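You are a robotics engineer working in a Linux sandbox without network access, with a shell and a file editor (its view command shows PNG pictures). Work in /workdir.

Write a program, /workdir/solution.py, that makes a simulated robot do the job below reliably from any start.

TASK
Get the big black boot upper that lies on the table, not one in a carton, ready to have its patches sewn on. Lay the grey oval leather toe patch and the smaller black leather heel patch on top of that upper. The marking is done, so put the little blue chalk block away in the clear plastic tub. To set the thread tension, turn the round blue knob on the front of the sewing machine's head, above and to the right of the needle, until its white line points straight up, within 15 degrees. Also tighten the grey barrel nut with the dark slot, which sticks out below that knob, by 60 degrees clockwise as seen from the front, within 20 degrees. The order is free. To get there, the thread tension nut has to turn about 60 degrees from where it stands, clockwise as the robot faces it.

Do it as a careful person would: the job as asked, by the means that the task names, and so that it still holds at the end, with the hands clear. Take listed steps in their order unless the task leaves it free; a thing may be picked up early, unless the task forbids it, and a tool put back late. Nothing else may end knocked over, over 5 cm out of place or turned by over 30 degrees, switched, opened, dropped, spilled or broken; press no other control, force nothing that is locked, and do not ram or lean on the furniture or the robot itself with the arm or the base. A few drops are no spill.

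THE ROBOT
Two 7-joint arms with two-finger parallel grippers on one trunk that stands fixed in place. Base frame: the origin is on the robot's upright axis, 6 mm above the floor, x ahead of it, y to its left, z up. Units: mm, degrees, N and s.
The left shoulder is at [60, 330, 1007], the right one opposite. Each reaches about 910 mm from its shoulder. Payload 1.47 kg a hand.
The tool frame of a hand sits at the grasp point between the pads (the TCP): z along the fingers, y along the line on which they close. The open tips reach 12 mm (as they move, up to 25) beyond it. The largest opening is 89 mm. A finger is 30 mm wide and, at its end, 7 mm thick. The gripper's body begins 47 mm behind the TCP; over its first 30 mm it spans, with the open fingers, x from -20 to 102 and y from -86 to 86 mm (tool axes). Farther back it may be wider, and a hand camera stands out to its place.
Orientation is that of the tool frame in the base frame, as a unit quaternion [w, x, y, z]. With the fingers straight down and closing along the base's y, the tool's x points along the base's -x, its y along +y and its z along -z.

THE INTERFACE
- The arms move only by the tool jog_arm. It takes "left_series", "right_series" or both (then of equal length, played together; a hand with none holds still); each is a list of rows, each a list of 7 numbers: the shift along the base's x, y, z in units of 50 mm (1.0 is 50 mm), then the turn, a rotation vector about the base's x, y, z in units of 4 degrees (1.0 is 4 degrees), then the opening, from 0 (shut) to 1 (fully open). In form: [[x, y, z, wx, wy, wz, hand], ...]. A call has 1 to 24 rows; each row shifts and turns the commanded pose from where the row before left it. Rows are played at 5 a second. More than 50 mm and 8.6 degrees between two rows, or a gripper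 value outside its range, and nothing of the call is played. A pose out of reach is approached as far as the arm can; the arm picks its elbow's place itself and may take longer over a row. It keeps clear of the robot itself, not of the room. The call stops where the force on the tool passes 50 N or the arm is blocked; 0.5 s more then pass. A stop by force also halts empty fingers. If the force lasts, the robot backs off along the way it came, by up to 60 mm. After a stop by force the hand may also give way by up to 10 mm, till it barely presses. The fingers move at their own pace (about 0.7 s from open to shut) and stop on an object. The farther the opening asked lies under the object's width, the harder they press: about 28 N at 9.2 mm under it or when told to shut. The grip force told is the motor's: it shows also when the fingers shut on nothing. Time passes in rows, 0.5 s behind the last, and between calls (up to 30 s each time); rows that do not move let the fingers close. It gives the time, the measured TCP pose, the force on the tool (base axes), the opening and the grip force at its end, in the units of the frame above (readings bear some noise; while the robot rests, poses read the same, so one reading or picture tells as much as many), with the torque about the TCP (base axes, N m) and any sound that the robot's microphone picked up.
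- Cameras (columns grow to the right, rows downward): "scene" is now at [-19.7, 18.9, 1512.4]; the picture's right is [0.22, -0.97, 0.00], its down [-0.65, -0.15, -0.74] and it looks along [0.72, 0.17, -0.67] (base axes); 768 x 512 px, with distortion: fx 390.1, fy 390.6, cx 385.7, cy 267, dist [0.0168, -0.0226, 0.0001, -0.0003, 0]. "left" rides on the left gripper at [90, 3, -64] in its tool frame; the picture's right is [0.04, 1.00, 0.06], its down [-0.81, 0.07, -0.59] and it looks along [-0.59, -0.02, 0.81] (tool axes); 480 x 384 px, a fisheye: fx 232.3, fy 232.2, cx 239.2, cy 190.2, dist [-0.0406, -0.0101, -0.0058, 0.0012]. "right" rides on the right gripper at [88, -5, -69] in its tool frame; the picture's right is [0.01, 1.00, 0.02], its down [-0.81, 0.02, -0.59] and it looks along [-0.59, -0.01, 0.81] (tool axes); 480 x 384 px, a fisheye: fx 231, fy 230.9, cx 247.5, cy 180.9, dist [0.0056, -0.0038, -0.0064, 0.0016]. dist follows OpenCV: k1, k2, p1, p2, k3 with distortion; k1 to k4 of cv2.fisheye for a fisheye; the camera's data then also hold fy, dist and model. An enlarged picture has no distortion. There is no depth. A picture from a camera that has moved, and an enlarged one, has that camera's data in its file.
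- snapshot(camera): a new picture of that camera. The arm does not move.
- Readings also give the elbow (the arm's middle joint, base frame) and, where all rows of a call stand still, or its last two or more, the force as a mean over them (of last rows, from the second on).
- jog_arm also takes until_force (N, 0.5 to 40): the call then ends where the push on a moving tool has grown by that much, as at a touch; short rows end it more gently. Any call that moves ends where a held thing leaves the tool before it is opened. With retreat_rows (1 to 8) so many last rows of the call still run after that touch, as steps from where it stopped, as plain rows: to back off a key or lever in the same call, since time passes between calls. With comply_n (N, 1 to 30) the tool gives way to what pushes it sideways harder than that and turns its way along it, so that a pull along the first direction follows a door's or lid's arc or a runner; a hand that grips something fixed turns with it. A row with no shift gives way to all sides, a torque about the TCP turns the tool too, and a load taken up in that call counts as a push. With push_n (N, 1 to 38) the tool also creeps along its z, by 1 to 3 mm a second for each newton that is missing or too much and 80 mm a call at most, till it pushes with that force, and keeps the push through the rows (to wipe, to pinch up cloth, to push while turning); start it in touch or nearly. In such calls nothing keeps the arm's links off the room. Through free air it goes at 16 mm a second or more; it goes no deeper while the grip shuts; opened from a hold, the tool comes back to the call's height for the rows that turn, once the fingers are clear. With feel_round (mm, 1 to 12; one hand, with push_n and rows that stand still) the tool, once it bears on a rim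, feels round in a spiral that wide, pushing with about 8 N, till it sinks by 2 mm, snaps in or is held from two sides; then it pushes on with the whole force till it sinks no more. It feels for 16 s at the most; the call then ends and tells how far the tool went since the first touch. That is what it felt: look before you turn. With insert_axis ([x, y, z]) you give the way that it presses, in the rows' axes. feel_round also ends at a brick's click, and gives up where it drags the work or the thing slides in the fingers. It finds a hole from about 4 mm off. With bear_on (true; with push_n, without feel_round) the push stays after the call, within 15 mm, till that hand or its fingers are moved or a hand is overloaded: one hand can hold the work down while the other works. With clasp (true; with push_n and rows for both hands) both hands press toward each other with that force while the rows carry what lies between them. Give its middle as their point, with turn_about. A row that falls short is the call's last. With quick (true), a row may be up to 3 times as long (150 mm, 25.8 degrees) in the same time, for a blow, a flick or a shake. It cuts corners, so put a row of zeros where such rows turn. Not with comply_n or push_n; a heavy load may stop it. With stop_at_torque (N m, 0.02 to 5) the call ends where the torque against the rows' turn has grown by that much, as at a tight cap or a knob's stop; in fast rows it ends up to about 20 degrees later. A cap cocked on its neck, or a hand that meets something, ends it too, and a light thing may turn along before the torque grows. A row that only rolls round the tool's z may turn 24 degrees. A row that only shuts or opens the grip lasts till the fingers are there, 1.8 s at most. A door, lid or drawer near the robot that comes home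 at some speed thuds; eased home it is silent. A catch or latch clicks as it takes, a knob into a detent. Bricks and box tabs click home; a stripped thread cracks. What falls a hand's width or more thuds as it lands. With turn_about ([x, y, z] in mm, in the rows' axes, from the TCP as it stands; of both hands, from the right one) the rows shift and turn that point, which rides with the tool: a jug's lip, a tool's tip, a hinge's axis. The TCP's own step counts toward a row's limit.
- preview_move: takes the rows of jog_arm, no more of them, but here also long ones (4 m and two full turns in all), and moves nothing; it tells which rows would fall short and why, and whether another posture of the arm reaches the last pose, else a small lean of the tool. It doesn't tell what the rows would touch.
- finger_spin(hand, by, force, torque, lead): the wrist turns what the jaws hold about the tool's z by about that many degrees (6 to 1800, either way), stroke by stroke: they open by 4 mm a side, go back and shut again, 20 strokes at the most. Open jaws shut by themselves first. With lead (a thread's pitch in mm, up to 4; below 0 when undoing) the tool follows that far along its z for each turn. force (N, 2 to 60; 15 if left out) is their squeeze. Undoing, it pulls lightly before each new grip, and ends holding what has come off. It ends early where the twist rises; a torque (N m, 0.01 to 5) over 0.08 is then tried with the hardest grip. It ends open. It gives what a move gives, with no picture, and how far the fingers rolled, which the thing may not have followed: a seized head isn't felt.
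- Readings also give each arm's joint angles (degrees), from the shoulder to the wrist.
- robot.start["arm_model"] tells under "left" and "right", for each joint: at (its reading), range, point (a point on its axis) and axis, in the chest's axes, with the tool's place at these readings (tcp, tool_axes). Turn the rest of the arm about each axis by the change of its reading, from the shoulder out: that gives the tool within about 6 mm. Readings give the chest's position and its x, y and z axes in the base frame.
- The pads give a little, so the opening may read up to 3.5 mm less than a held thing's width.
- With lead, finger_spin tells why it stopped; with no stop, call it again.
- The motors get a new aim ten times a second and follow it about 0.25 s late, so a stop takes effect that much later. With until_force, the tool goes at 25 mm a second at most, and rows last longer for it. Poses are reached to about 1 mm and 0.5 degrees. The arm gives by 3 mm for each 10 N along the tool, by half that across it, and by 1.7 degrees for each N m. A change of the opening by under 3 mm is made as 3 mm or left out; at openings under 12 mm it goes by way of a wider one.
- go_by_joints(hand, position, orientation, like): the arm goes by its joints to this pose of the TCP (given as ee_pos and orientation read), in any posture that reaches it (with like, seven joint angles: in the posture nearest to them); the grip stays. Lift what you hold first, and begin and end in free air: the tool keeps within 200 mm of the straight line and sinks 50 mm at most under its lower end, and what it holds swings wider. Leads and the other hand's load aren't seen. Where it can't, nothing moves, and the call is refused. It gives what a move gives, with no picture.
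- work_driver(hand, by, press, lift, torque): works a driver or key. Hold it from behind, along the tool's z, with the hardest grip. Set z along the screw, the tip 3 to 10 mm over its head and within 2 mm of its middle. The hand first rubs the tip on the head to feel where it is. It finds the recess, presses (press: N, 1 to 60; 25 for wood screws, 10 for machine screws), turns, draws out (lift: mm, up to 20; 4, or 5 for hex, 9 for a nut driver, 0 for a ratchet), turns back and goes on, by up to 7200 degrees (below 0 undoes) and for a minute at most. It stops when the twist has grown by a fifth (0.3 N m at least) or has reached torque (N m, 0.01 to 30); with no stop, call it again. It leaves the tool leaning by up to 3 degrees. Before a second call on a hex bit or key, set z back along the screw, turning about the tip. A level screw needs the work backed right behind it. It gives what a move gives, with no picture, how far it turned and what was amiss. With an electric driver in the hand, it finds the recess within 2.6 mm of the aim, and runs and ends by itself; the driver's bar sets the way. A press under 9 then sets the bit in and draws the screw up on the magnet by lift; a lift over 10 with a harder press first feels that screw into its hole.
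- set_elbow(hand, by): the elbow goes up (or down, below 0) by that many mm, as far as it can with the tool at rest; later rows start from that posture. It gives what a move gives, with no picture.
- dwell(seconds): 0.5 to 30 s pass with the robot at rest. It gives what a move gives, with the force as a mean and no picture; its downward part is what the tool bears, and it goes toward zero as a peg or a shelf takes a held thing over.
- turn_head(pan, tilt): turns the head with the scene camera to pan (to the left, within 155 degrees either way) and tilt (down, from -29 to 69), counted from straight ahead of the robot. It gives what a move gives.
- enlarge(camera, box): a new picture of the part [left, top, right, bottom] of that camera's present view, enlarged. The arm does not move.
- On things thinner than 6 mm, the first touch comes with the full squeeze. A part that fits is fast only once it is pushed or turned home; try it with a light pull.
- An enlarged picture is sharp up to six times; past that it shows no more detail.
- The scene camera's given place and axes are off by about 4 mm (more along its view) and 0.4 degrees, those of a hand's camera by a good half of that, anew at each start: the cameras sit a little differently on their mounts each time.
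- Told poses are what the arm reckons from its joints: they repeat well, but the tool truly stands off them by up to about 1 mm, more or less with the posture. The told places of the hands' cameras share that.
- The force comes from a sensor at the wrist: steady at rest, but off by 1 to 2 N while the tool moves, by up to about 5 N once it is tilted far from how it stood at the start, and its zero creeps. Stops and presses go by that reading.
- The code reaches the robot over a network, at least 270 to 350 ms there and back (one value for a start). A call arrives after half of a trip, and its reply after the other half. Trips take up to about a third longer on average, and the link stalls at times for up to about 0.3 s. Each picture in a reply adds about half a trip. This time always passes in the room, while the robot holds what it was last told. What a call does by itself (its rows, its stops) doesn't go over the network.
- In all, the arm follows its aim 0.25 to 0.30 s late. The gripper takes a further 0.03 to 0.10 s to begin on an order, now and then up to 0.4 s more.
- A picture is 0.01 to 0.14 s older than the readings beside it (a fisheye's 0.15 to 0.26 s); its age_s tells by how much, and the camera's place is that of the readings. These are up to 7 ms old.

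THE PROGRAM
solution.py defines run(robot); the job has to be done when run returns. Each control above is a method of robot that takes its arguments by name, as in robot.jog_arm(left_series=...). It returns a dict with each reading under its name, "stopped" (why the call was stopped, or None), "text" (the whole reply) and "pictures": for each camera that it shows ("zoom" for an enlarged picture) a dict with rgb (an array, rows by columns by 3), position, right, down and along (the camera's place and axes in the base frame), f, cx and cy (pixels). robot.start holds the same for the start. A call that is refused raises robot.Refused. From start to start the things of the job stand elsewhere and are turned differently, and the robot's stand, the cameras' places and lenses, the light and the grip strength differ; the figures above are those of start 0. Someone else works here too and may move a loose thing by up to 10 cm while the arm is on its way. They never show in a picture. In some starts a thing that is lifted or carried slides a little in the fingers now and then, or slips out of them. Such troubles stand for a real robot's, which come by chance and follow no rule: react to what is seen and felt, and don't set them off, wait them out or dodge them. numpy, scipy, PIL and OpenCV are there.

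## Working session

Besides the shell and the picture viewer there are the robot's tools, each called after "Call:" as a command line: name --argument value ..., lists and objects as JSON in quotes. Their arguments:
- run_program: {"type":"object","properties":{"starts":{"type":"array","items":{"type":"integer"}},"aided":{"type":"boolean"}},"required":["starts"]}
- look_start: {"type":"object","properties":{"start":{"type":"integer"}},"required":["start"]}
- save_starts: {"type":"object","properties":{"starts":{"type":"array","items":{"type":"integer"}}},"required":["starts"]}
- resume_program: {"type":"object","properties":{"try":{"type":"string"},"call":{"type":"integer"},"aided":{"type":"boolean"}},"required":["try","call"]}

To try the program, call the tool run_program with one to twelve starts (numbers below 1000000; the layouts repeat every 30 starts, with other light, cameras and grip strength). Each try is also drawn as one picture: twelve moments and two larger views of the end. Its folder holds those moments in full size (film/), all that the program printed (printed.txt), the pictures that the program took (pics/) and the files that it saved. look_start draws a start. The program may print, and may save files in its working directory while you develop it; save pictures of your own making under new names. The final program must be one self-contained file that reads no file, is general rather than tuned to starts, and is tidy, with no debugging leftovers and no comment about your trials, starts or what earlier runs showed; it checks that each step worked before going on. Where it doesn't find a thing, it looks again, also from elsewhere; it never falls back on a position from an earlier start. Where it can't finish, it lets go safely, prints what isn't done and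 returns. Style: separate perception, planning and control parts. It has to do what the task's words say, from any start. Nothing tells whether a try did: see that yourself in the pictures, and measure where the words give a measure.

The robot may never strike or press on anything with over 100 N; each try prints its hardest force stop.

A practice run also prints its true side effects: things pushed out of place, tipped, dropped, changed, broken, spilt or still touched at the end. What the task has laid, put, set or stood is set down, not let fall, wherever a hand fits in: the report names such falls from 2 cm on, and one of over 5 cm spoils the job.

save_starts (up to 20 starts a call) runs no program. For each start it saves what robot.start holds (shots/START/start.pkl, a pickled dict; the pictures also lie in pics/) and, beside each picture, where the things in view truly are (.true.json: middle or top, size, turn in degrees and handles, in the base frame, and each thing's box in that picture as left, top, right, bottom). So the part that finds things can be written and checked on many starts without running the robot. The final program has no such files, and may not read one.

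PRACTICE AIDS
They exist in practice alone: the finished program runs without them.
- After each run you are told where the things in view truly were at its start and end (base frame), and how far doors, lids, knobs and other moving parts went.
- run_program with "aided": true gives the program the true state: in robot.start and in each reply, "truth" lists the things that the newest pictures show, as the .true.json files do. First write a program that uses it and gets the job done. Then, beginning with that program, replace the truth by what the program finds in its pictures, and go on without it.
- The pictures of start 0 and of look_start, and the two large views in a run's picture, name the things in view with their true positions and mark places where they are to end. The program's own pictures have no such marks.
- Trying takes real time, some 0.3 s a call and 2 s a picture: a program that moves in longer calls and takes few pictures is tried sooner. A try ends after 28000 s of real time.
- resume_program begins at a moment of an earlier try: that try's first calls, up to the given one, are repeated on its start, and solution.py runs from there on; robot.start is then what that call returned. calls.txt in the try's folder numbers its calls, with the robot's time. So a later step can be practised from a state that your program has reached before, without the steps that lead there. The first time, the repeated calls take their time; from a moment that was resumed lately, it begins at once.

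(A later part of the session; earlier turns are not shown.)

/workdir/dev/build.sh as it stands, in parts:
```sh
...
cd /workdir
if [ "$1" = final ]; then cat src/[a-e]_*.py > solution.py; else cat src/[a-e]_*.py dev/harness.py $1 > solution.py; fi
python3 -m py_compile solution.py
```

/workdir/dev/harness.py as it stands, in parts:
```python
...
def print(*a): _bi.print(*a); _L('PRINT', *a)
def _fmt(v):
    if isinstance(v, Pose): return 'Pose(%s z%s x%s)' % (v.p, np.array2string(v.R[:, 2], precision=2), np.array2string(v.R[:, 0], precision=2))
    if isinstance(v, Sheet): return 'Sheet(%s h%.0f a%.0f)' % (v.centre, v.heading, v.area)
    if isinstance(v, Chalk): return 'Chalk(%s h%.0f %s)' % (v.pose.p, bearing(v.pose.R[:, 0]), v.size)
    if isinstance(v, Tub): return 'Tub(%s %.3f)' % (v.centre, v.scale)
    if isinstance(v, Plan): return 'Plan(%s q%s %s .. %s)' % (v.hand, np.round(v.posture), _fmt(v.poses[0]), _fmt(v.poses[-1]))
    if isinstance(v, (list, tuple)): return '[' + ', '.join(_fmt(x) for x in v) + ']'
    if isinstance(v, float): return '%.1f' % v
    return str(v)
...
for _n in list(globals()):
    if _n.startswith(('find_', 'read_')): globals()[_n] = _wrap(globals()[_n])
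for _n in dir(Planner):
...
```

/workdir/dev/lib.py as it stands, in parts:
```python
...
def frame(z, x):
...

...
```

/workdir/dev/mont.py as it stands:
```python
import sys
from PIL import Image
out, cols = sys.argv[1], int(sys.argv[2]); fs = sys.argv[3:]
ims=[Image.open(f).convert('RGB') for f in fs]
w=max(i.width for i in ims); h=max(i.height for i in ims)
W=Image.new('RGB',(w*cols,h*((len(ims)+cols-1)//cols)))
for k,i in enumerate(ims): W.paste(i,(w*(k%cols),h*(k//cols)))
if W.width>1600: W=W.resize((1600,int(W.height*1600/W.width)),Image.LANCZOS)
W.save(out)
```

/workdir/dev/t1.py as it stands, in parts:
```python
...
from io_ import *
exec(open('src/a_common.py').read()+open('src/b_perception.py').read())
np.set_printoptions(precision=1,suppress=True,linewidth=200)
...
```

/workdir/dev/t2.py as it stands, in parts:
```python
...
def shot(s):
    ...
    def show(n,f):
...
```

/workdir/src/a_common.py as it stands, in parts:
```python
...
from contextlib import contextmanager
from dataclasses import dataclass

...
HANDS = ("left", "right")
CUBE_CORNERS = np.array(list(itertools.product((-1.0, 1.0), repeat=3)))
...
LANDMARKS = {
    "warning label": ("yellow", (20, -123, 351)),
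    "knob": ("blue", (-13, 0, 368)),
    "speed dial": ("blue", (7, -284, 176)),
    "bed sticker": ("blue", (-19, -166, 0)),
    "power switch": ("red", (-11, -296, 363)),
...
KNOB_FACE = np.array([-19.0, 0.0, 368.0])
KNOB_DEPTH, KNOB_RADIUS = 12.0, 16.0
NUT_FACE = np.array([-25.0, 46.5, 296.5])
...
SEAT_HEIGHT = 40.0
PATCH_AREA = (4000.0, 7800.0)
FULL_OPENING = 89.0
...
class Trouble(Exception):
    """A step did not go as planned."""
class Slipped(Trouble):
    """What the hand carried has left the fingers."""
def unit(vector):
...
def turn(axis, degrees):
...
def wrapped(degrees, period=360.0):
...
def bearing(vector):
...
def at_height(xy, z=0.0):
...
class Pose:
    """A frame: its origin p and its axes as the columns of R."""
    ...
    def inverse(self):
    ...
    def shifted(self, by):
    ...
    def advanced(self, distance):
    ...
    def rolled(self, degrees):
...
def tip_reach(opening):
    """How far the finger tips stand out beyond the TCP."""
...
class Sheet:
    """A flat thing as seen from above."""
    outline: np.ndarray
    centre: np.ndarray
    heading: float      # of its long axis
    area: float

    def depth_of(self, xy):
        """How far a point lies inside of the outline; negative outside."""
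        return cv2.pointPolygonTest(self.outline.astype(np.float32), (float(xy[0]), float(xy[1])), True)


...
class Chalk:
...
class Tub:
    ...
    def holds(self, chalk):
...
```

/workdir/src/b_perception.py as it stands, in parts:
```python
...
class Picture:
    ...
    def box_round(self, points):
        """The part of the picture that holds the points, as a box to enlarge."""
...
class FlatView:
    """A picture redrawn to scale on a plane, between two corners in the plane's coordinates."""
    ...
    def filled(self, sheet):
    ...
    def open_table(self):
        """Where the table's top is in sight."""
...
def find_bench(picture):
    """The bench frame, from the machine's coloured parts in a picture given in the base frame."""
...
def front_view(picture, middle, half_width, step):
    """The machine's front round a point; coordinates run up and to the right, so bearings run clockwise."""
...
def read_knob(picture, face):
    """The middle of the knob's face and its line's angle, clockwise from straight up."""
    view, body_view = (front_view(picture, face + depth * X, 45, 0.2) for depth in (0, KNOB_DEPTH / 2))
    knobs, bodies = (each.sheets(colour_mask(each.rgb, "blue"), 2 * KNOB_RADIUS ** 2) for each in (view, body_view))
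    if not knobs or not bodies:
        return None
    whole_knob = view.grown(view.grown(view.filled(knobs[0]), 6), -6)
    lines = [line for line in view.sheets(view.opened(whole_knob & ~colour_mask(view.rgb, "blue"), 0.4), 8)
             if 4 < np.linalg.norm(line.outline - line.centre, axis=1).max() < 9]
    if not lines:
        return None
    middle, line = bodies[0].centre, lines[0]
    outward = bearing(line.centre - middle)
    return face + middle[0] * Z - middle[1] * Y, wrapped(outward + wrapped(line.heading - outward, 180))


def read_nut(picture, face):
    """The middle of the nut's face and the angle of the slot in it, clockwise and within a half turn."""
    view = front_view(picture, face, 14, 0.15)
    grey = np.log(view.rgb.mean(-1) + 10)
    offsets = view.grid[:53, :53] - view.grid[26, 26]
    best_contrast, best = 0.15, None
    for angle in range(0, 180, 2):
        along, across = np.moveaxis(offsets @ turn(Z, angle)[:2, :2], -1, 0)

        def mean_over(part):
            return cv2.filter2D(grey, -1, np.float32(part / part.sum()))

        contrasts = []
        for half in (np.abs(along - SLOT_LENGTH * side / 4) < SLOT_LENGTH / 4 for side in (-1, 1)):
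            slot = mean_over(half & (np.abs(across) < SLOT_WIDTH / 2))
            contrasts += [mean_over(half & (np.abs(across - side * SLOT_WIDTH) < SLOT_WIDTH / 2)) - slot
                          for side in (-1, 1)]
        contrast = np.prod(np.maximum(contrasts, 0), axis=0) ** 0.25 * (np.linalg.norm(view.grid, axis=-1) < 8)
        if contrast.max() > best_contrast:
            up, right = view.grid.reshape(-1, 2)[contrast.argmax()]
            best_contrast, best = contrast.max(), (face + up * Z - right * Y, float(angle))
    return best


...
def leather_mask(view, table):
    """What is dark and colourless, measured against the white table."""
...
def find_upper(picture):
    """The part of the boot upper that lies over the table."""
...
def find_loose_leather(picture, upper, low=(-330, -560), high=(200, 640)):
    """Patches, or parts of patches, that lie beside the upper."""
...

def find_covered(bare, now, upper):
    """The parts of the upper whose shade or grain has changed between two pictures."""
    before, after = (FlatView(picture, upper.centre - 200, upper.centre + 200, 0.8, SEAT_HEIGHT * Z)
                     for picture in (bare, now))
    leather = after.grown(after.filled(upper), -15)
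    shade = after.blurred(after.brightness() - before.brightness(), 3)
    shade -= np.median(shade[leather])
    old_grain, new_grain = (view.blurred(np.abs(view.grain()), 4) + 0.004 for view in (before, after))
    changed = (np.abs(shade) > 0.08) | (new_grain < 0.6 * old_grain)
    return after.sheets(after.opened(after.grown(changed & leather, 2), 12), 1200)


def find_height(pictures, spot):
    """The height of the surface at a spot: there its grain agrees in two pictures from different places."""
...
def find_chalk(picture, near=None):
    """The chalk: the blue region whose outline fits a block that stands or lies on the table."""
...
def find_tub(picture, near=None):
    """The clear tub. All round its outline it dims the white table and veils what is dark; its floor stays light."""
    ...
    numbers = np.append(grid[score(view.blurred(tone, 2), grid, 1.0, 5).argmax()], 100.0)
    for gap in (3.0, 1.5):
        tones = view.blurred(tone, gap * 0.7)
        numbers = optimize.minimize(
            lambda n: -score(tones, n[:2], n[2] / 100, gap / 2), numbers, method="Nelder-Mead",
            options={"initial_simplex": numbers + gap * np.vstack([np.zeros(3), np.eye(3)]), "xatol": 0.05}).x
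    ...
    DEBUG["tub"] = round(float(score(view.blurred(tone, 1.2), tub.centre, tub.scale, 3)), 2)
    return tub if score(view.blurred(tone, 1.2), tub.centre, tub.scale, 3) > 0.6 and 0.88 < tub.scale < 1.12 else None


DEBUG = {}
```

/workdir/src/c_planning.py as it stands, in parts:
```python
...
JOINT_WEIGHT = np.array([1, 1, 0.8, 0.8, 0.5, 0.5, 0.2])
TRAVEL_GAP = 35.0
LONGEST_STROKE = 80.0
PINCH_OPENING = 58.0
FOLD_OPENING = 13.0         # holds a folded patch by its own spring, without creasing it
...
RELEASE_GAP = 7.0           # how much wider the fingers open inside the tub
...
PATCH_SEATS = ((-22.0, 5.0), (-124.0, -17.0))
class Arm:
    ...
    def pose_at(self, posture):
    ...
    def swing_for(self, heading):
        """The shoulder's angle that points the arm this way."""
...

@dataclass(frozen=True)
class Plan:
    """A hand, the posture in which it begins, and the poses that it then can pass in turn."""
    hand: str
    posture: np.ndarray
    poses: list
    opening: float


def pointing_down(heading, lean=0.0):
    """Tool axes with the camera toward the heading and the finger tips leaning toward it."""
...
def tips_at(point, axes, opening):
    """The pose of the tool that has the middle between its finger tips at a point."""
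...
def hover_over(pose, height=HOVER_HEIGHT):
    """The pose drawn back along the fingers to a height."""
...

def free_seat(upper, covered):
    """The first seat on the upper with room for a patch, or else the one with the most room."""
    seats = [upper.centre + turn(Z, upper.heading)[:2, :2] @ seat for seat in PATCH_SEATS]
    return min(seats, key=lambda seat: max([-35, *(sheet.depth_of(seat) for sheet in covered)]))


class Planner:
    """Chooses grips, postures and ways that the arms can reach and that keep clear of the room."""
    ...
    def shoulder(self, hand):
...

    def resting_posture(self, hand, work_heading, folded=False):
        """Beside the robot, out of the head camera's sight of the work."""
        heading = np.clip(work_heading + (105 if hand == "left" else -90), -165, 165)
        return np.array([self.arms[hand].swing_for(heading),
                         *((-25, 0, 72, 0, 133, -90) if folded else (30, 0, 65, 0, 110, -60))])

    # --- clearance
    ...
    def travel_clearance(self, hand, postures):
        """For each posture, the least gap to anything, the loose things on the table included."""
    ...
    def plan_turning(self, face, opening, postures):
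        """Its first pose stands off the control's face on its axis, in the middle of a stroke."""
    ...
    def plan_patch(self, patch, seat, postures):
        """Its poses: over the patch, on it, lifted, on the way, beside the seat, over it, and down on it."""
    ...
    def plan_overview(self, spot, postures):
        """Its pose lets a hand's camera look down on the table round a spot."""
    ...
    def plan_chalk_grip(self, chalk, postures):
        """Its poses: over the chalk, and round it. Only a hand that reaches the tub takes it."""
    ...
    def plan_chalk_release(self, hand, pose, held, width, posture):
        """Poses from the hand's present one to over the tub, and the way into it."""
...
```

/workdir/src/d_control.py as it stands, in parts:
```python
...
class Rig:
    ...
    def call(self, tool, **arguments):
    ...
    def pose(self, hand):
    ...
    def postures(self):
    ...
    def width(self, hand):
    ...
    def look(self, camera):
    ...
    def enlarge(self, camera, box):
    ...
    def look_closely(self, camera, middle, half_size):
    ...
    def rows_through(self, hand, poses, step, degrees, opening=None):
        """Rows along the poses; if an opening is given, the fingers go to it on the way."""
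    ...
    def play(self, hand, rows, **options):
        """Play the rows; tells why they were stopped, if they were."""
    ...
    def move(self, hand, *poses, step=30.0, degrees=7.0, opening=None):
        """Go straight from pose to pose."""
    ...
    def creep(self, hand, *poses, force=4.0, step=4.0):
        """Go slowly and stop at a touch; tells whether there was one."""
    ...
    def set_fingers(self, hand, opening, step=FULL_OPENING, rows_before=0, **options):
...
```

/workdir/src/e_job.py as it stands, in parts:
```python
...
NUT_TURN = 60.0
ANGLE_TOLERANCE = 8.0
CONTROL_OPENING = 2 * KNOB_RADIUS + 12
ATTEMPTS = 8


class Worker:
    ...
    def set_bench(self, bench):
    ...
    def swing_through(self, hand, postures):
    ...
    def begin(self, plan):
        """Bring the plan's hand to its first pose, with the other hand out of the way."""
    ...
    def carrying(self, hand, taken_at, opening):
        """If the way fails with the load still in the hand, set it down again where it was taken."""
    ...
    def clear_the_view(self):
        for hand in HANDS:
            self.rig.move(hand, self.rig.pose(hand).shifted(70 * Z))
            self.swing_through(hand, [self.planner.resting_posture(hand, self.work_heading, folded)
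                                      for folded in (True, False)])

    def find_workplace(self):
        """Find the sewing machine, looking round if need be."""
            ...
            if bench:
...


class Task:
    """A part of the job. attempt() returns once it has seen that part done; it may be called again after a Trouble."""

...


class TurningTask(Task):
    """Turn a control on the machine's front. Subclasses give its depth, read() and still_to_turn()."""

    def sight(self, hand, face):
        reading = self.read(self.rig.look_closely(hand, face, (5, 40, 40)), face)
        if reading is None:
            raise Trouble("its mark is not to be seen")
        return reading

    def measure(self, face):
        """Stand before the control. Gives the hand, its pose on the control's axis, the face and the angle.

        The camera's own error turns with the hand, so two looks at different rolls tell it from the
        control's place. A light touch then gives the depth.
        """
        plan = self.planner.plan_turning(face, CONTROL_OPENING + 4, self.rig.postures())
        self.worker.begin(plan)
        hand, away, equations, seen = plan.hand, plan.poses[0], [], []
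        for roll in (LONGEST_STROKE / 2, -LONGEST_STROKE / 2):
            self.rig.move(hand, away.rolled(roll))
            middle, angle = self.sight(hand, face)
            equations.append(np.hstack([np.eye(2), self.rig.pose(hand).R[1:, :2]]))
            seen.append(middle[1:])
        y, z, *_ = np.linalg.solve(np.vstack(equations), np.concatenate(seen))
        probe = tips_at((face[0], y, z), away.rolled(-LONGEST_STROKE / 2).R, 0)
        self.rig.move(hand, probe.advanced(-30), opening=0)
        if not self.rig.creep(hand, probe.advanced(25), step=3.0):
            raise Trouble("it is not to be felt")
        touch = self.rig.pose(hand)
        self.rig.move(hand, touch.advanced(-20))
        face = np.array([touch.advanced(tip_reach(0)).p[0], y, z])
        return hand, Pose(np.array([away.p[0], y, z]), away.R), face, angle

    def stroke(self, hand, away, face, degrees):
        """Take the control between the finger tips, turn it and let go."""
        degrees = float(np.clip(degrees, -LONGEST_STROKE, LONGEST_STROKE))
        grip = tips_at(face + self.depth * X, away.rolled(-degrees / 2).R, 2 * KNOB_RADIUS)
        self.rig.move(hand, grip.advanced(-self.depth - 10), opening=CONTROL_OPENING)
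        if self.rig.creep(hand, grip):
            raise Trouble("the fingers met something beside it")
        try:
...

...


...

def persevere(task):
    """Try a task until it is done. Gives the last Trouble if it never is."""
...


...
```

View /workdir/pics/m1.png

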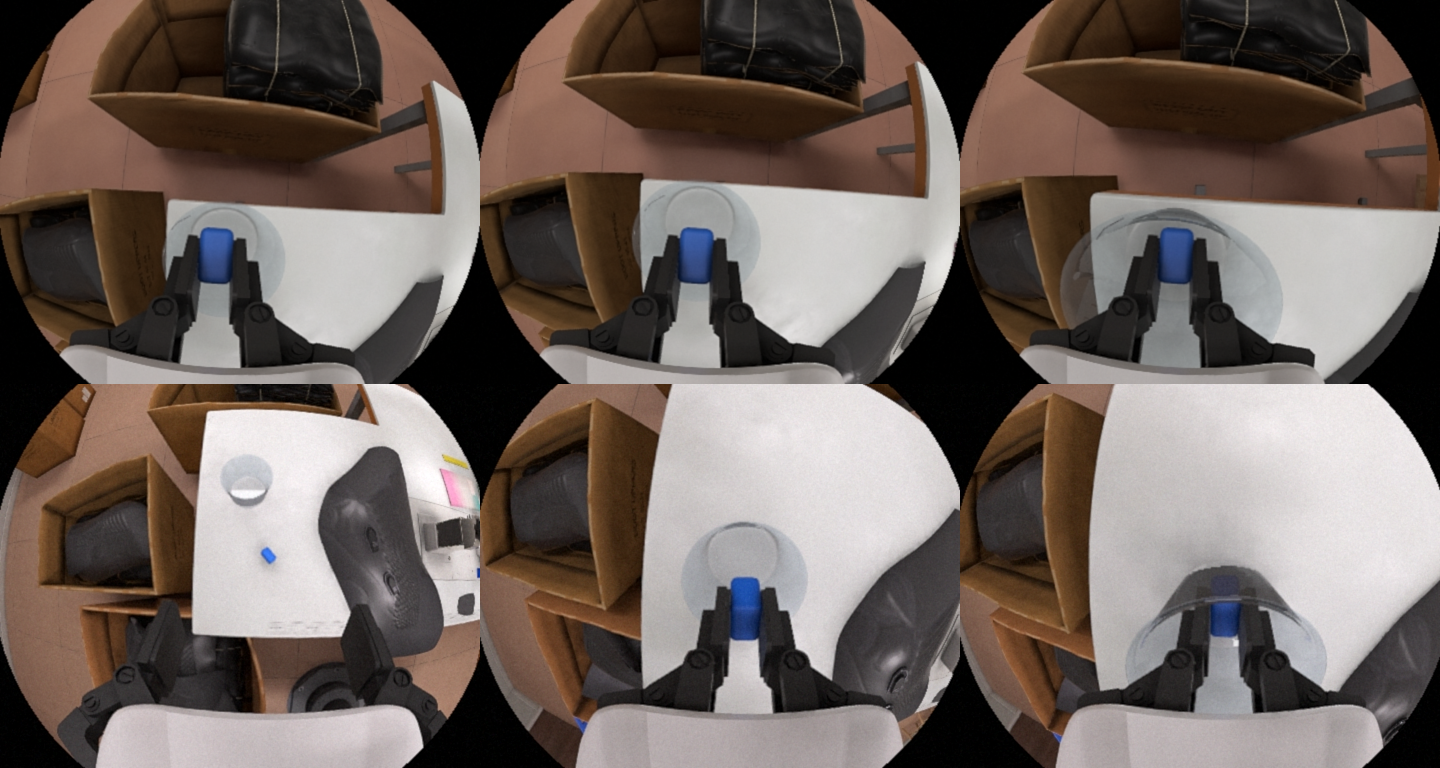

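```bash
cd /workdir && python3 dev/mont.py pics/m1.png 4 runs/017_start3/pics/{120,124,129,133}_left.png runs/017_start3/pics/{149,152,157,161}_right.png && python3 dev/mont.py pics/m2.png 3 runs/017_start3/pics/{049,053,067,112,143,173}_zoom.png
```

```text
(no output)
```

View /workdir/pics/m1.png

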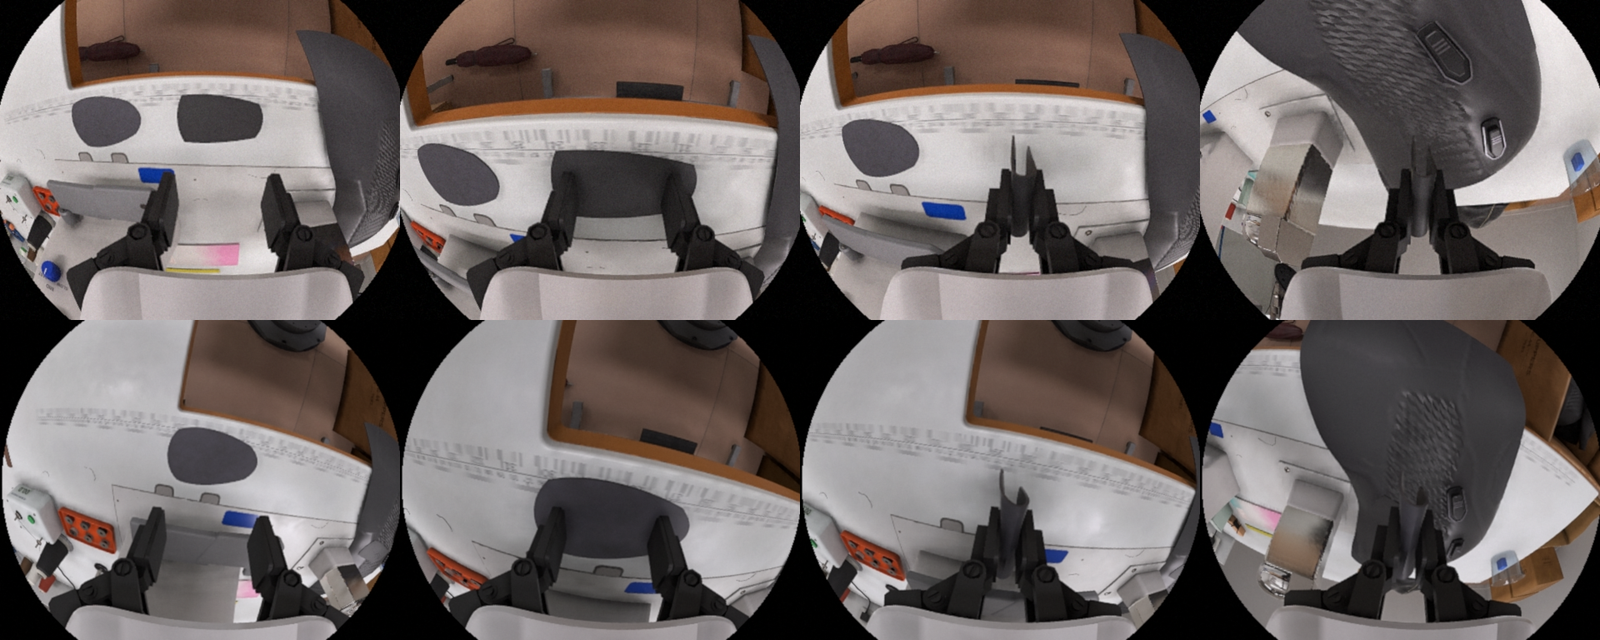

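View /workdir/pics/m2.png

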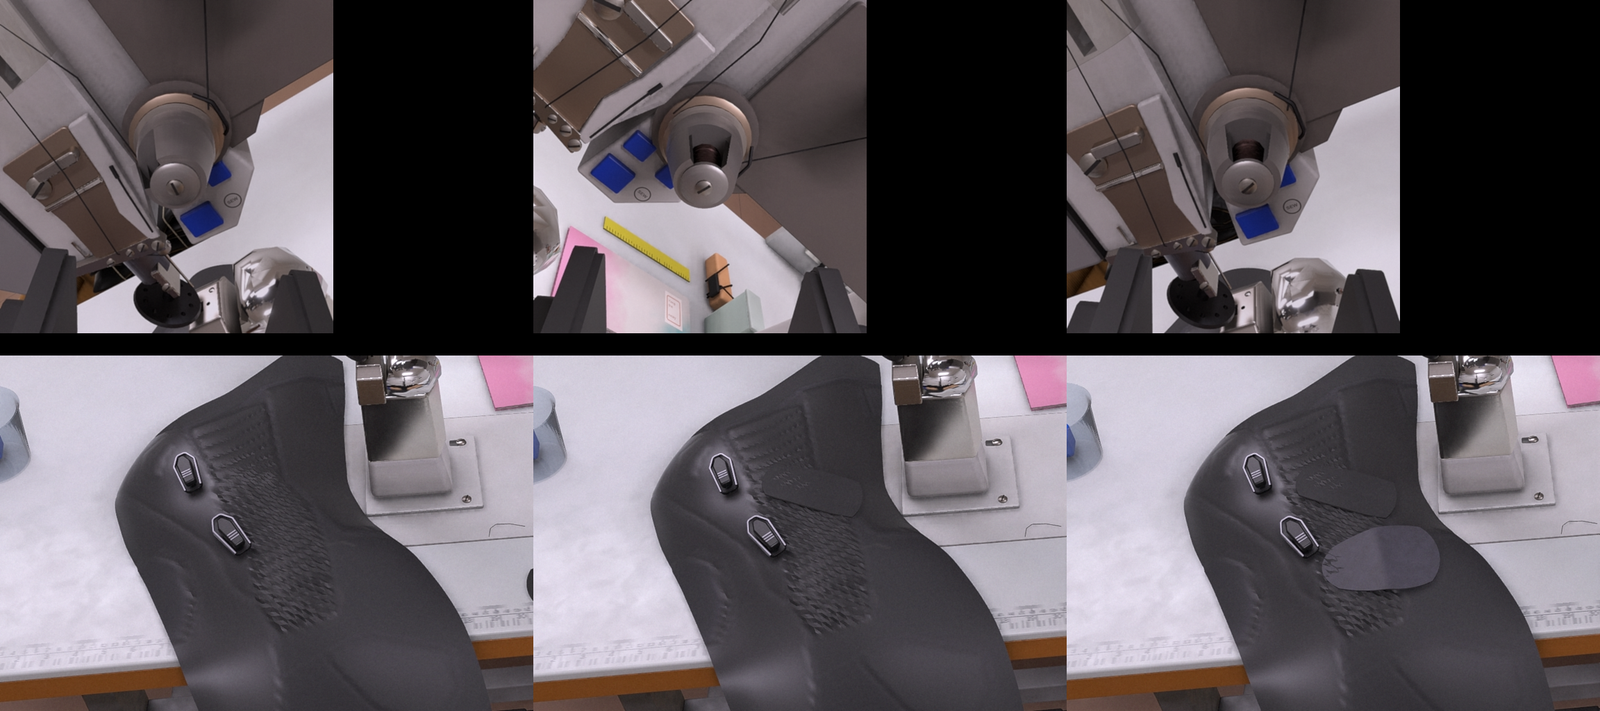

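```bash
cd /workdir && cp -r src src_v2 && python3 - <<'E'
import re
def sub(path, old, new):
    s=open(path).read(); assert s.count(old)==1,(path,old,s.count(old)); open(path,'w').write(s.replace(old,new))
A,B,C,D,E=['src/'+n for n in ('a_common.py','b_perception.py','c_planning.py','d_control.py','e_job.py')]

sub(A,'''@dataclass(frozen=True)
class Sheet:''','''@dataclass(frozen=True)
class Dial:
    """The knob or the nut: the middle of its face and its mark's angle, clockwise from straight up."""
    face: np.ndarray
    angle: float
    period: float       # the mark looks the same after this turn


@dataclass(frozen=True)
class Sheet:''')
sub(A,'''    area: float

    def depth_of(self, xy):
        """How far a point lies inside of the outline; negative outside."""
        return cv2.pointPolygonTest(self.outline.astype(np.float32), (float(xy[0]), float(xy[1])), True)
''','''    area: float
''')
sub(B,'''"""The middle of the knob's face and its line's angle, clockwise from straight up."""''','''"""The knob near an expected place; its mark is the one streak in it that is not blue."""''')
sub(B,'''    return face + middle[0] * Z - middle[1] * Y, wrapped(outward + wrapped(line.heading - outward, 180))''','''    return Dial(face + middle[0] * Z - middle[1] * Y, outward + wrapped(line.heading - outward, 180), 360.0)''')
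sub(B,'''"""The middle of the nut's face and the angle of the slot in it, clockwise and within a half turn."""
    view = front_view(picture, face, 14, 0.15)''','''"""The nut near an expected place; its mark is the slot in its face, darker than both of its sides."""
    view = front_view(picture, face, 14, 0.15)''')
sub(B,'''axis=-1) < 8)''','''axis=-1) < 9)''')
sub(B,'''contrast.max(), (face + up * Z - right * Y, float(angle))
    return best
''','''contrast.max(), Dial(face + up * Z - right * Y, float(angle), 180.0)
    DEBUG["slot"] = round(float(best_contrast), 2)
    return best


def reconcile(dials, tool_axes):
    """One reading from two that were taken at different rolls of a hand, or None if they disagree.

    The camera's own error turns with the hand, which tells it from the dial's place.
    """
    first, second = dials
    equations = np.vstack([np.hstack([np.eye(2), axes[1:, :2]]) for axes in tool_axes])
    y, z, *camera_error = np.linalg.solve(equations, np.concatenate([dial.face[1:] for dial in dials]))
    difference = wrapped(second.angle - first.angle, first.period)
    DEBUG["cam"] = np.round(camera_error, 1)
    if abs(difference) > 15 or np.linalg.norm(camera_error) > 12:
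        return None
    return Dial(np.array([first.face[0], y, z]), first.angle + difference / 2, first.period)
''')
sub(B,'''def find_covered(bare, now, upper):
    """The parts of the upper whose shade or grain has changed between two pictures."""
    before, after = (FlatView(picture, upper.centre - 200, upper.centre + 200, 0.8, SEAT_HEIGHT * Z)
                     for picture in (bare, now))''','''def share_in_place(picture, patch):
    """How much of a patch's known place, as far as it is in sight, is covered by leather."""
    view = FlatView(picture, patch.centre - 110, patch.centre + 110, 1.0)
    table = view.open_table()
    place = table & view.filled(patch)
    return float(leather_mask(view, table)[place].mean()) if place.any() else 0.0


def find_covered(earlier, later, upper):
    """The parts of the upper whose shade or grain has changed between two pictures."""
    before, after = (FlatView(picture, upper.centre - 200, upper.centre + 200, 0.8, SEAT_HEIGHT * Z)
                     for picture in (earlier, later))''')
sub(B,"tub.scale, 3) > 0.6 and","tub.scale, 3) > 0.75 and")

sub(C,'''def free_seat(upper, covered):
    """The first seat on the upper with room for a patch, or else the one with the most room."""
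    seats = [upper.centre + turn(Z, upper.heading)[:2, :2] @ seat for seat in PATCH_SEATS]
    return min(seats, key=lambda seat: max([-35, *(sheet.depth_of(seat) for sheet in covered)]))
''','''def free_seat(upper, taken):
    """The first seat on the upper that is clear of the taken places, or else the one farthest from them."""
    seats = [upper.centre + turn(Z, upper.heading)[:2, :2] @ seat for seat in PATCH_SEATS]
    return max(seats, key=lambda seat: min([80, *(np.linalg.norm(seat - place) for place in taken)]))


def stepped_back(pose):
    """The pose from which the hand's camera sees what the fingers hide at the given one."""
    return pose.shifted(at_height(-80 * unit(pose.R[:2, 0]), 30))
''')

sub(E,'''            self.rig.move(hand, self.rig.pose(hand).shifted(70 * Z))
            self.swing_through(hand, [self.planner.resting_posture(hand, self.work_heading, folded)
                                      for folded in (True, False)])
''','''            self.swing_through(hand, self.planner.way_aside(hand, self.rig.postures()[hand], self.work_heading))
''')
sub(C,'''    def resting_posture(self, hand, work_heading, folded=False):
        """Beside the robot, out of the head camera's sight of the work."""
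        heading = np.clip(work_heading + (105 if hand == "left" else -90), -165, 165)
        return np.array([self.arms[hand].swing_for(heading),
                         *((-25, 0, 72, 0, 133, -90) if folded else (30, 0, 65, 0, 110, -60))])
''','''    def resting_posture(self, hand, work_heading):
        """Beside the robot, out of the head camera's sight of the work."""
        heading = np.clip(work_heading + (105 if hand == "left" else -90), -165, 165)
        return np.array([self.arms[hand].swing_for(heading), *RESTING_ARM])

    def way_aside(self, hand, present, work_heading):
        """Postures that lead to rest while the room is still unknown: high up and close to the shoulder."""
        rest = self.resting_posture(hand, work_heading)
        return [np.array([present[0], *FOLDED_ARM]), np.array([rest[0], *FOLDED_ARM]), rest]
''')
sub(C,'''TRAVEL_GAP = 35.0
''','''FOLDED_ARM = (-25, 0, 72, 0, 133, -90)              # all joints but the shoulder's swing
RESTING_ARM = (30, 0, 65, 0, 110, -60)
TRAVEL_GAP = 35.0
''')
E
cat > dev/t6.py <<'E'
import sys; sys.path.insert(0,'dev')
from t2 import *
for s in range(20):
    d,T,F=shot(s); I=F.inverse(); P=Planner(d); P.bench=F
    out=[]
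    for h in HANDS:
        q=np.array(d[h+'_joint angles']); way=[q]+P.way_aside(h,q,d['head pan, tilt'][0])
        out+=[h[0],q,[int(P.travel_clearance(h,np.linspace(a,b,20)).min()) for a,b in zip(way,way[1:])],P.arms[h].pose_at(way[1]).p]
    print(s,'yaw %.0f'%bearing(F.R[:,0]),*out)
E
python3 dev/t6.py
```

```text
0 yaw 1 l [  56.  -18.  -20.   80.   -7.  117. -146.] [15, 15, 15] [ 169.  166. 1338.] r [  41.  -13.    1.   74.    0.  118. -138.] [15, 15, 15] [ 209. -201. 1338.]
1 yaw -1 l [  51.  -15.   -8.   68.   -3.  127. -139.] [15, 15, 15] [ 184.  177. 1338.] r [  40.  -14.    4.   85.    1.  109. -136.] [15, 15, 15] [ 212. -204. 1338.]
2 yaw 46 l [  59.  -42.  -18.  100.  -14.  120. -142.] [7, 15, 15] [ 162.  161. 1338.] r [  43.   30.   19.   27.  -12.  124. -126.] [15, 15, 15] [ 204. -195. 1338.]
3 yaw 5 l [  56.  -20.  -20.   82.   -8.  117. -146.] [15, 15, 15] [ 169.  166. 1338.] r [  40.  -14.    4.   86.    1.  108. -136.] [15, 15, 15] [ 211. -203. 1338.]
4 yaw -2 l [  63.  -17.  -24.   86.   -7.  110. -142.] [15, 15, 15] [ 150.  154. 1338.] r [  55.  -13.  -18.   83.   -4.  110. -144.] [15, 15, 15] [ 172. -168. 1338.]
5 yaw -5 l [  56.  -20.  -20.   82.   -8.  117. -146.] [15, 15, 15] [ 169.  165. 1338.] r [  40.  -13.    4.   84.    1.  109. -136.] [15, 15, 15] [ 212. -205. 1338.]
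6 yaw 4 l [  50.  -24.  -16.   87.   -7.  115. -148.] [15, 15, 15] [ 186.  178. 1338.] r [  41.  -10.    4.   76.    1.  114. -135.] [15, 15, 15] [ 209. -201. 1338.]
7 yaw -2 l [  47.  -23.  -14.   93.   -6.  109. -147.] [15, 15, 15] [ 194.  185. 1338.] r [  35.   -8.    0.   80.    0.  108. -145.] [15, 15, 15] [ 222. -218. 1338.]
8 yaw 2 l [  81.  -21.  -34.   85.  -13.  112. -137.] [0, 0, 15] [  92.  135. 1338.] r [  66.  -16.  -26.   84.   -7.  110. -142.] [15, 15, 15] [ 141. -150. 1338.]
9 yaw 2 l [  38.  -14.    2.   73.    0.  121. -140.] [15, 15, 15] [ 216.  209. 1338.] r [  68.  -21.  -27.   88.  -10.  111. -140.] [15, 15, 15] [ 133. -146. 1338.]
10 yaw 3 l [  37.  -10.    8.   77.    1.  112. -135.] [15, 15, 15] [ 218.  212. 1338.] r [  75.  -31.  -28.   89.  -16.  118. -137.] [7, 7, 15] [ 110. -139. 1338.]
11 yaw 0 l [  34.  -12.    6.   71.    2.  120. -139.] [15, 15, 15] [ 223.  220. 1338.] r [  36.  -16.    3.   76.    1.  120. -140.] [15, 15, 15] [ 219. -213. 1338.]
12 yaw -6 l [  60.  -16.  -21.   86.   -6.  110. -143.] [15, 15, 15] [ 160.  160. 1338.] r [  51.  -22.   -7.   84.   -3.  117. -137.] [15, 15, 15] [ 184. -176. 1338.]
13 yaw 4 l [  63.  -36.  -22.   99.  -14.  114. -140.] [15, 15, 15] [ 149.  154. 1338.] r [  42.  -13.    3.   86.    1.  107. -135.] [15, 15, 15] [ 207. -198. 1338.]
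14 yaw 5 l [  66.  -23.  -25.   86.  -10.  114. -142.] [15, 15, 15] [ 139.  149. 1338.] r [  42.  -11.    4.   83.    1.  108. -134.] [15, 15, 15] [ 208. -199. 1338.]
15 yaw 52 l [  55.  -27.   -9.   68.   -6.  138. -138.] [-16, 15, 15] [ 173.  168. 1338.] r [  50.    2.    4.   71.   -0.  107. -126.] [15, 15, 15] [ 187. -179. 1338.]
16 yaw -1 l [  41.  -19.    0.   84.    0.  115. -139.] [15, 15, 15] [ 209.  201. 1338.] r [  46.  -10.   -9.   84.   -2.  106. -144.] [15, 15, 15] [ 198. -189. 1338.]
17 yaw 6 l [  52.  -21.   -8.   79.   -4.  121. -138.] [15, 15, 15] [ 182.  174. 1338.] r [  43.   -9.    4.   82.    1.  107. -133.] [15, 15, 15] [ 205. -196. 1338.]
18 yaw 1 l [  49.  -15.  -14.   84.   -4.  110. -146.] [15, 15, 15] [ 189.  181. 1338.] r [  70.  -19.  -28.   86.  -10.  111. -140.] [15, 15, 15] [ 129. -145. 1338.]
19 yaw 0 l [  52.  -20.   -8.   76.   -3.  123. -138.] [15, 15, 15] [ 182.  175. 1338.] r [  46.  -10.   -9.   83.   -2.  107. -144.] [15, 15, 15] [ 198. -189. 1338.]
```

```bash
cd /workdir && cat > dev/ed.py <<'E'
def sub(path, old, new):
    s=open(path).read(); assert s.count(old)==1,(path,old,s.count(old)); open(path,'w').write(s.replace(old,new))
def between(path, a, b, new):
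    s=open(path).read(); i=s.index(a); j=s.index(b,i); open(path,'w').write(s[:i]+new+s[j:])
A,B,C,D,E=['/workdir/src/'+n for n in ('a_common.py','b_perception.py','c_planning.py','d_control.py','e_job.py')]
E
python3 - <<'EE'
import sys; sys.path.insert(0,'dev')
from ed import *
sub(C,'''        rest = self.resting_posture(hand, work_heading)
        return [np.array([present[0], *FOLDED_ARM]), np.array([rest[0], *FOLDED_ARM]), rest]
''','''        arm, rest = self.arms[hand], self.resting_posture(hand, work_heading)
        swing = arm.swing_for(bearing(arm.pose_at(present).p - arm.shoulder))
        return [np.array([swing, *FOLDED_ARM]), np.array([rest[0], *FOLDED_ARM]), rest]
''')
between(E,'class TurningTask(Task):','def persevere(task):','''class TurningTask(Task):
    """Turn a dial on the machine's front. Subclasses give its depth, read() and still_to_turn()."""

    def sight(self, hand, away, face):
        """Look at the dial from different rolls of the hand until two looks agree."""
        looks = []
        for roll in LONGEST_STROKE * np.array([0.5, -0.5, 0.0, 0.25, -0.25]):
            self.rig.move(hand, away.rolled(roll))
            dial, axes = self.read(self.rig.look_closely(hand, face, (5, 40, 40)), face), self.rig.pose(hand).R
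            if dial:
                for earlier_dial, earlier_axes in looks:
                    agreed = reconcile([earlier_dial, dial], [earlier_axes, axes])
                    if agreed:
                        return agreed
                looks.append((dial, axes))
        raise Trouble("its mark is not to be seen")

    def measure(self, face):
        """Stand before the dial, look at it and feel its face. Gives the hand, its pose there and the dial."""
        plan = self.planner.plan_turning(face, CONTROL_OPENING + 4, self.rig.postures())
        self.worker.begin(plan)
        hand, away = plan.hand, plan.poses[0]
        dial = self.sight(hand, away, face)
        probe = tips_at(dial.face, away.rolled(-LONGEST_STROKE / 2).R, 0)
        self.rig.move(hand, probe.advanced(-30), opening=0)
        if not self.rig.creep(hand, probe.advanced(25), step=3.0):
            raise Trouble("it is not to be felt")
        touch = self.rig.pose(hand)
        self.rig.move(hand, touch.advanced(-20))
        face = np.array([touch.advanced(tip_reach(0)).p[0], *dial.face[1:]])
        return hand, Pose(np.array([away.p[0], *face[1:]]), away.R), replace(dial, face=face)

    def stroke(self, hand, away, face, degrees):
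        """Take the dial between the finger tips, turn it and let go."""
        degrees = float(np.clip(degrees, -LONGEST_STROKE, LONGEST_STROKE))
        grip = tips_at(face + self.depth * X, away.rolled(-degrees / 2).R, 2 * KNOB_RADIUS)
        self.rig.move(hand, grip.advanced(-self.depth - 10), opening=CONTROL_OPENING)
        if self.rig.creep(hand, grip):
            raise Trouble("the fingers met something beside it")
        try:
            self.rig.set_fingers(hand, 0)
            if not 15 < self.rig.width(hand) < CONTROL_OPENING - 5:
                raise Trouble("the fingers missed it")
            self.rig.roll(hand, degrees, torque=1.2)
        finally:
            self.rig.set_fingers(hand, CONTROL_OPENING)
        self.rig.move(hand, Pose(away.p, self.rig.pose(hand).R), step=20)

    def adjust(self, hand, away, face, angle):
        for _ in range(3):
            if abs(self.still_to_turn(angle)) > ANGLE_TOLERANCE:
                self.stroke(hand, away, face, self.still_to_turn(angle))
                angle = self.sight(hand, away, face).angle
        if abs(self.still_to_turn(angle)) > ANGLE_TOLERANCE:
            raise Trouble(f"it is still {self.still_to_turn(angle):.0f} degrees off")


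class KnobTask(TurningTask):
    name = "turning the blue knob's line straight up"
    depth = 11.0
    read = staticmethod(read_knob)

    @staticmethod
    def still_to_turn(line):
        return wrapped(-line)

    def attempt(self):
        """The knob's measured place also refines the bench frame."""
        hand, away, knob = self.measure(KNOB_FACE)
        self.worker.set_bench(self.rig.frame @ Pose(knob.face - KNOB_FACE, np.eye(3)))
        self.adjust(hand, away.shifted(KNOB_FACE - knob.face), KNOB_FACE, knob.angle)


class NutTask(TurningTask):
    name = "tightening the tension nut"
    depth = 14.0
    read = staticmethod(read_nut)
    slot_at_first = None

    def still_to_turn(self, slot):
        return wrapped(self.slot_at_first + NUT_TURN - slot, 180)

    def attempt(self):
        hand, away, nut = self.measure(NUT_FACE)
        if self.slot_at_first is None:
            self.slot_at_first = nut.angle
        self.adjust(hand, away, nut.face, nut.angle)


class ChalkTask(Task):
    name = "putting the chalk into the tub"

    def sight_chalk(self, hand, near):
        return find_chalk(self.rig.look_closely(hand, at_height(near, 15), (45, 45, 15)), near)

    def sight_tub(self, hand, picture):
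        tub = find_tub(picture)
        return tub and find_tub(self.rig.look_closely(hand, at_height(tub.centre, 40), (70, 70, 40)), tub.centre)

    def survey(self):
        """Look down on the table's left part until both the chalk and the tub have been seen."""
        chalk = tub = None
        for hand, picture in self.worker.overviews((80, 500), (230, 560), (0, 380), (-40, 560)):
            rough = find_chalk(picture)
            chalk = (rough and self.sight_chalk(hand, rough.pose.p[:2])) or chalk
            tub = self.sight_tub(hand, picture) or tub
            if chalk and tub:
                self.planner.tub = tub
                return chalk
        raise Trouble(f"the {'tub' if chalk else 'chalk'} is not to be seen")

    def take(self, chalk):
        """Gives the hand that has shut on the chalk, and the chalk in that hand's frame."""
        plan = self.planner.plan_chalk_grip(chalk, self.rig.postures())
        self.worker.begin(plan)
        hand, grip = plan.hand, plan.poses[1]
        touched = self.rig.creep(hand, grip.advanced(-45), step=5.0)
        seen = self.sight_chalk(hand, chalk.pose.p[:2])
        if not seen or np.linalg.norm(seen.pose.p - chalk.pose.p) > 10:
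            raise Trouble("the chalk is no longer where it was")
        grip = grip.shifted(at_height((seen.pose.p - chalk.pose.p)[:2]))
        if touched or self.rig.creep(hand, grip.advanced(-35), grip, step=5.0):
            raise Trouble("the fingers met something beside the chalk")
        self.rig.set_fingers(hand, 0)
        if self.rig.width(hand) < 10:
            self.rig.set_fingers(hand, plan.opening)
            raise Trouble("the fingers missed the chalk")
        return hand, Chalk(self.rig.pose(hand).inverse() @ seen.pose, seen.size)

    def check_tub(self, hand, over_it):
        """The tub as it stands now; if the fingers hide too much of it, as seen from a step back."""
        tub = find_tub(self.rig.look(hand), self.planner.tub.centre)
        if tub is None:
            self.rig.move(hand, stepped_back(over_it))
            tub = self.sight_tub(hand, self.rig.look(hand))
        if tub is None:
            raise Trouble("the tub is no longer to be seen")
        return tub

    def carry_to_tub(self, hand, held):
        """Gives the way into the tub, at whose start the hand then is."""
        self.rig.move(hand, hover_over(self.rig.pose(hand)), step=20)
        for _ in range(4):
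            carry, way = self.planner.plan_chalk_release(hand, self.rig.pose(hand), held, self.rig.width(hand),
                                                         self.rig.postures()[hand])
            self.rig.move(hand, *carry)
            expected, self.planner.tub = self.planner.tub, self.check_tub(hand, way[0])
            shift = at_height(self.planner.tub.centre - expected.centre)
            if np.linalg.norm(shift) < 8:
                self.rig.move(hand, way[0].shifted(shift))
                return [pose.shifted(shift) for pose in way]
        raise Trouble("the tub does not stay in its place")

    def attempt(self):
        chalk = self.survey()
        if not self.planner.tub.holds(chalk):
            hand, held = self.take(chalk)
            opening = self.rig.width(hand) + RELEASE_GAP
            with self.worker.carrying(hand, self.rig.pose(hand), opening):
                way = self.carry_to_tub(hand, held)
            self.rig.creep(hand, *way[1:], force=3.0, step=5.0)
            self.rig.set_fingers(hand, opening)
            self.rig.move(hand, *(pose for pose in way[::-1] if pose.p[2] > self.rig.pose(hand).p[2] - 3), step=10)
            chalk = self.survey()
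        if not self.planner.tub.holds(chalk):
            raise Trouble("the chalk lies beside the tub")


class PatchTask(Task):
    name = "laying both patches on the upper"

    def __init__(self, worker):
        super().__init__(worker)
        self.close_up = None        # the last picture of the upper
        self.seats_used = []
        self.seen_on_upper = []

    def sight_upper(self):
        self.worker.rest(*HANDS)
        for picture in self.worker.head_views():
            upper = find_upper(picture)
            if upper:
                self.planner.upper = upper
                return picture, upper
        raise Trouble("the boot upper is not to be seen")

    def survey(self):
        """Notes a patch that has come to lie on the upper, and gives those that lie beside it."""
        picture, upper = self.sight_upper()
        loose = find_loose_leather(picture, upper)
        middle = at_height(upper.centre - (40, 20), SEAT_HEIGHT / 2)
        earlier, self.close_up = self.close_up, self.rig.look_closely("scene", middle, (160, 160, SEAT_HEIGHT / 2))
        if earlier and len(loose) + len(self.seen_on_upper) < PATCH_COUNT:
            self.seen_on_upper += [sheet.centre for sheet in find_covered(earlier, self.close_up, upper)[:1]]
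        if not loose and len(self.seen_on_upper) < PATCH_COUNT:
            return self.search()
        return loose

    def search(self):
        """Look with a hand's camera for patches that the head's camera does not show."""
        for _, picture in self.worker.overviews((-80, -160), (0, 380)):
            loose = [sheet for sheet in find_loose_leather(picture, self.planner.upper) if sheet.area > PATCH_AREA[0] / 2]
            if loose:
                return loose
        raise Trouble("a patch is to be seen neither on the upper nor beside it")

    def sight_patch(self, hand, near):
        """The patch that lies at or near a place; small dark spots count for less than a whole patch."""
        seen = find_loose_leather(self.rig.look(hand), self.planner.upper, near - 170, near + 170)
        if not seen:
            raise Trouble("the patch is no longer where it was")
        return min(seen, key=lambda sheet: np.linalg.norm(sheet.centre - near) / np.sqrt(sheet.area))

    def stand_over(self, patch, seat):
        """Gives the plan, the patch as it lies when the hand is over it, and the pose for the pinch."""
        for _ in range(3):
            plan = self.planner.plan_patch(patch, seat, self.rig.postures())
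            self.worker.begin(plan)
            expected, patch = patch, self.sight_patch(plan.hand, patch.centre)
            if np.linalg.norm(patch.centre - expected.centre) < 12:
                return plan, patch, plan.poses[1].shifted(at_height(patch.centre - expected.centre))
        raise Trouble("the patch does not stay in its place")

    def fold_up(self, hand, patch, pinch):
        """Press the open finger tips on the patch and draw them together."""
        self.rig.move(hand, pinch.shifted(18 * Z))
        if not self.rig.creep(hand, pinch.shifted(-12 * Z), force=3.0, step=2.5):
            raise Trouble("the table is not to be felt")
        if share_in_place(self.rig.look(hand), patch) < 0.75:
            raise Trouble("the patch is no longer where it was")
        self.rig.set_fingers(hand, FOLD_OPENING, step=5.0, rows_before=5, push_n=10)

    def unfold(self, hand, down):
        """Let the patch spread as it comes down on the upper, which is soft and is not to be pressed."""
        self.rig.move(hand, down.shifted(28 * Z), step=15)
        self.rig.play(hand, self.rig.rows_through(hand, [down.shifted(8 * Z)], 3, 5, opening=40))
        self.rig.set_fingers(hand, 72, step=5.0)
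        self.rig.move(hand, hover_over(down), step=15, opening=FULL_OPENING)

    def lay(self, patch, seat):
        plan, patch, pinch = self.stand_over(patch, seat)
        hand, (*_, lifted, on_the_way, beside, over, down) = plan.hand, plan.poses
        self.fold_up(hand, patch, pinch)
        with self.worker.carrying(hand, pinch, PINCH_OPENING):
            self.rig.move(hand, lifted, step=15)
            if share_in_place(self.rig.look(hand), patch) > 0.6:
                raise Slipped("the patch stayed on the table")
            self.rig.move(hand, on_the_way, beside)
            first = self.rig.look(hand)
            self.rig.move(hand, over)
            height = find_height([first, self.rig.look(hand)], seat)
            if height is None:
                raise Trouble("the upper is not under the hand")
        self.unfold(hand, down.shifted((height - SEAT_HEIGHT) * Z))
        self.seats_used.append(seat)

    def attempt(self):
        loose = self.survey()
        for _ in range(PATCH_COUNT):
            if loose:
                seat = free_seat(self.planner.upper, self.seats_used + self.seen_on_upper)
                self.lay(min(loose, key=lambda sheet: np.linalg.norm(sheet.centre - seat)), seat)
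                loose = self.survey()
        if loose:
            raise Trouble("a patch lies beside the upper")


''')
between(E,'    def find_workplace(self):','class Task:','''    def head_views(self):
        """Pictures from the head, turned to the work first and then farther and farther aside."""
        for aside, tilt in ((0, 42), (-25, 35), (25, 35), (-70, 40), (70, 40)):
            self.rig.call("turn_head", pan=float(np.clip(self.work_heading + aside, -150, 150)), tilt=tilt)
            yield self.rig.look("scene")

    def overviews(self, *spots):
        """Hands and their pictures from above, for each spot on the table that a hand can look down on."""
        for spot in spots:
            try:
                plan = self.planner.plan_overview(np.array(spot, float), self.rig.postures())
            except Trouble:
                continue
            self.begin(plan)
            yield plan.hand, self.rig.look(plan.hand)

    def find_workplace(self):
        for picture in self.head_views():
            bench = find_bench(picture)
            if bench:
                marks = bench.place([point for _, point in LANDMARKS.values()])
                box = picture.box_round((marks[:, None] + 35 * CUBE_CORNERS).reshape(-1, 3))
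                self.rig.head_frame = find_bench(self.rig.enlarge("scene", box)) or bench
                self.set_bench(self.rig.head_frame)
                return
        raise Trouble("the sewing machine is not to be seen")


''')
sub(E,'ATTEMPTS = 8\n','PATCH_COUNT = 2\nATTEMPTS = 8\n')
sub(A,'from dataclasses import dataclass','from dataclasses import dataclass, replace')
sub('dev/harness.py',"if _n.startswith(('find_', 'read_'))","if _n.startswith(('find_', 'read_', 'share_', 'reconcile'))")
sub('dev/harness.py',"    if isinstance(v, float): return '%.1f' % v","    if isinstance(v, Dial): return 'Dial(%s %.0f)' % (v.face, v.angle)\n    if isinstance(v, Picture): return 'pic'\n    if isinstance(v, float): return '%.2f' % v")
EE
python3 dev/t6.py | awk '{print}' | grep -o -e '\[[-0-9]*, [-0-9]*, [-0-9]*\]' | tr '\n' ' '; dev/build.sh
```

```text
[15, 15, 15] [15, 15, 15] [15, 15, 15] [15, 15, 15] [7, 15, 15] [15, 15, 15] [15, 15, 15] [15, 15, 15] [15, 15, 15] [15, 15, 15] [15, 15, 15] [15, 15, 15] [15, 15, 15] [15, 15, 15] [15, 15, 15] [15, 15, 15] [15, 15, 15] [15, 15, 15] [15, 15, 15] [15, 15, 15] [15, 15, 15] [15, 15, 15] [15, 15, 15] [15, 15, 15] [15, 15, 15] [15, 15, 15] [15, 15, 15] [15, 15, 15] [15, 15, 15] [15, 15, 15] [-16, 15, 15] [15, 15, 15] [15, 15, 15] [15, 15, 15] [15, 15, 15] [15, 15, 15] [15, 15, 15] [15, 15, 15] [15, 15, 15] [15, 15, 15] 
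```

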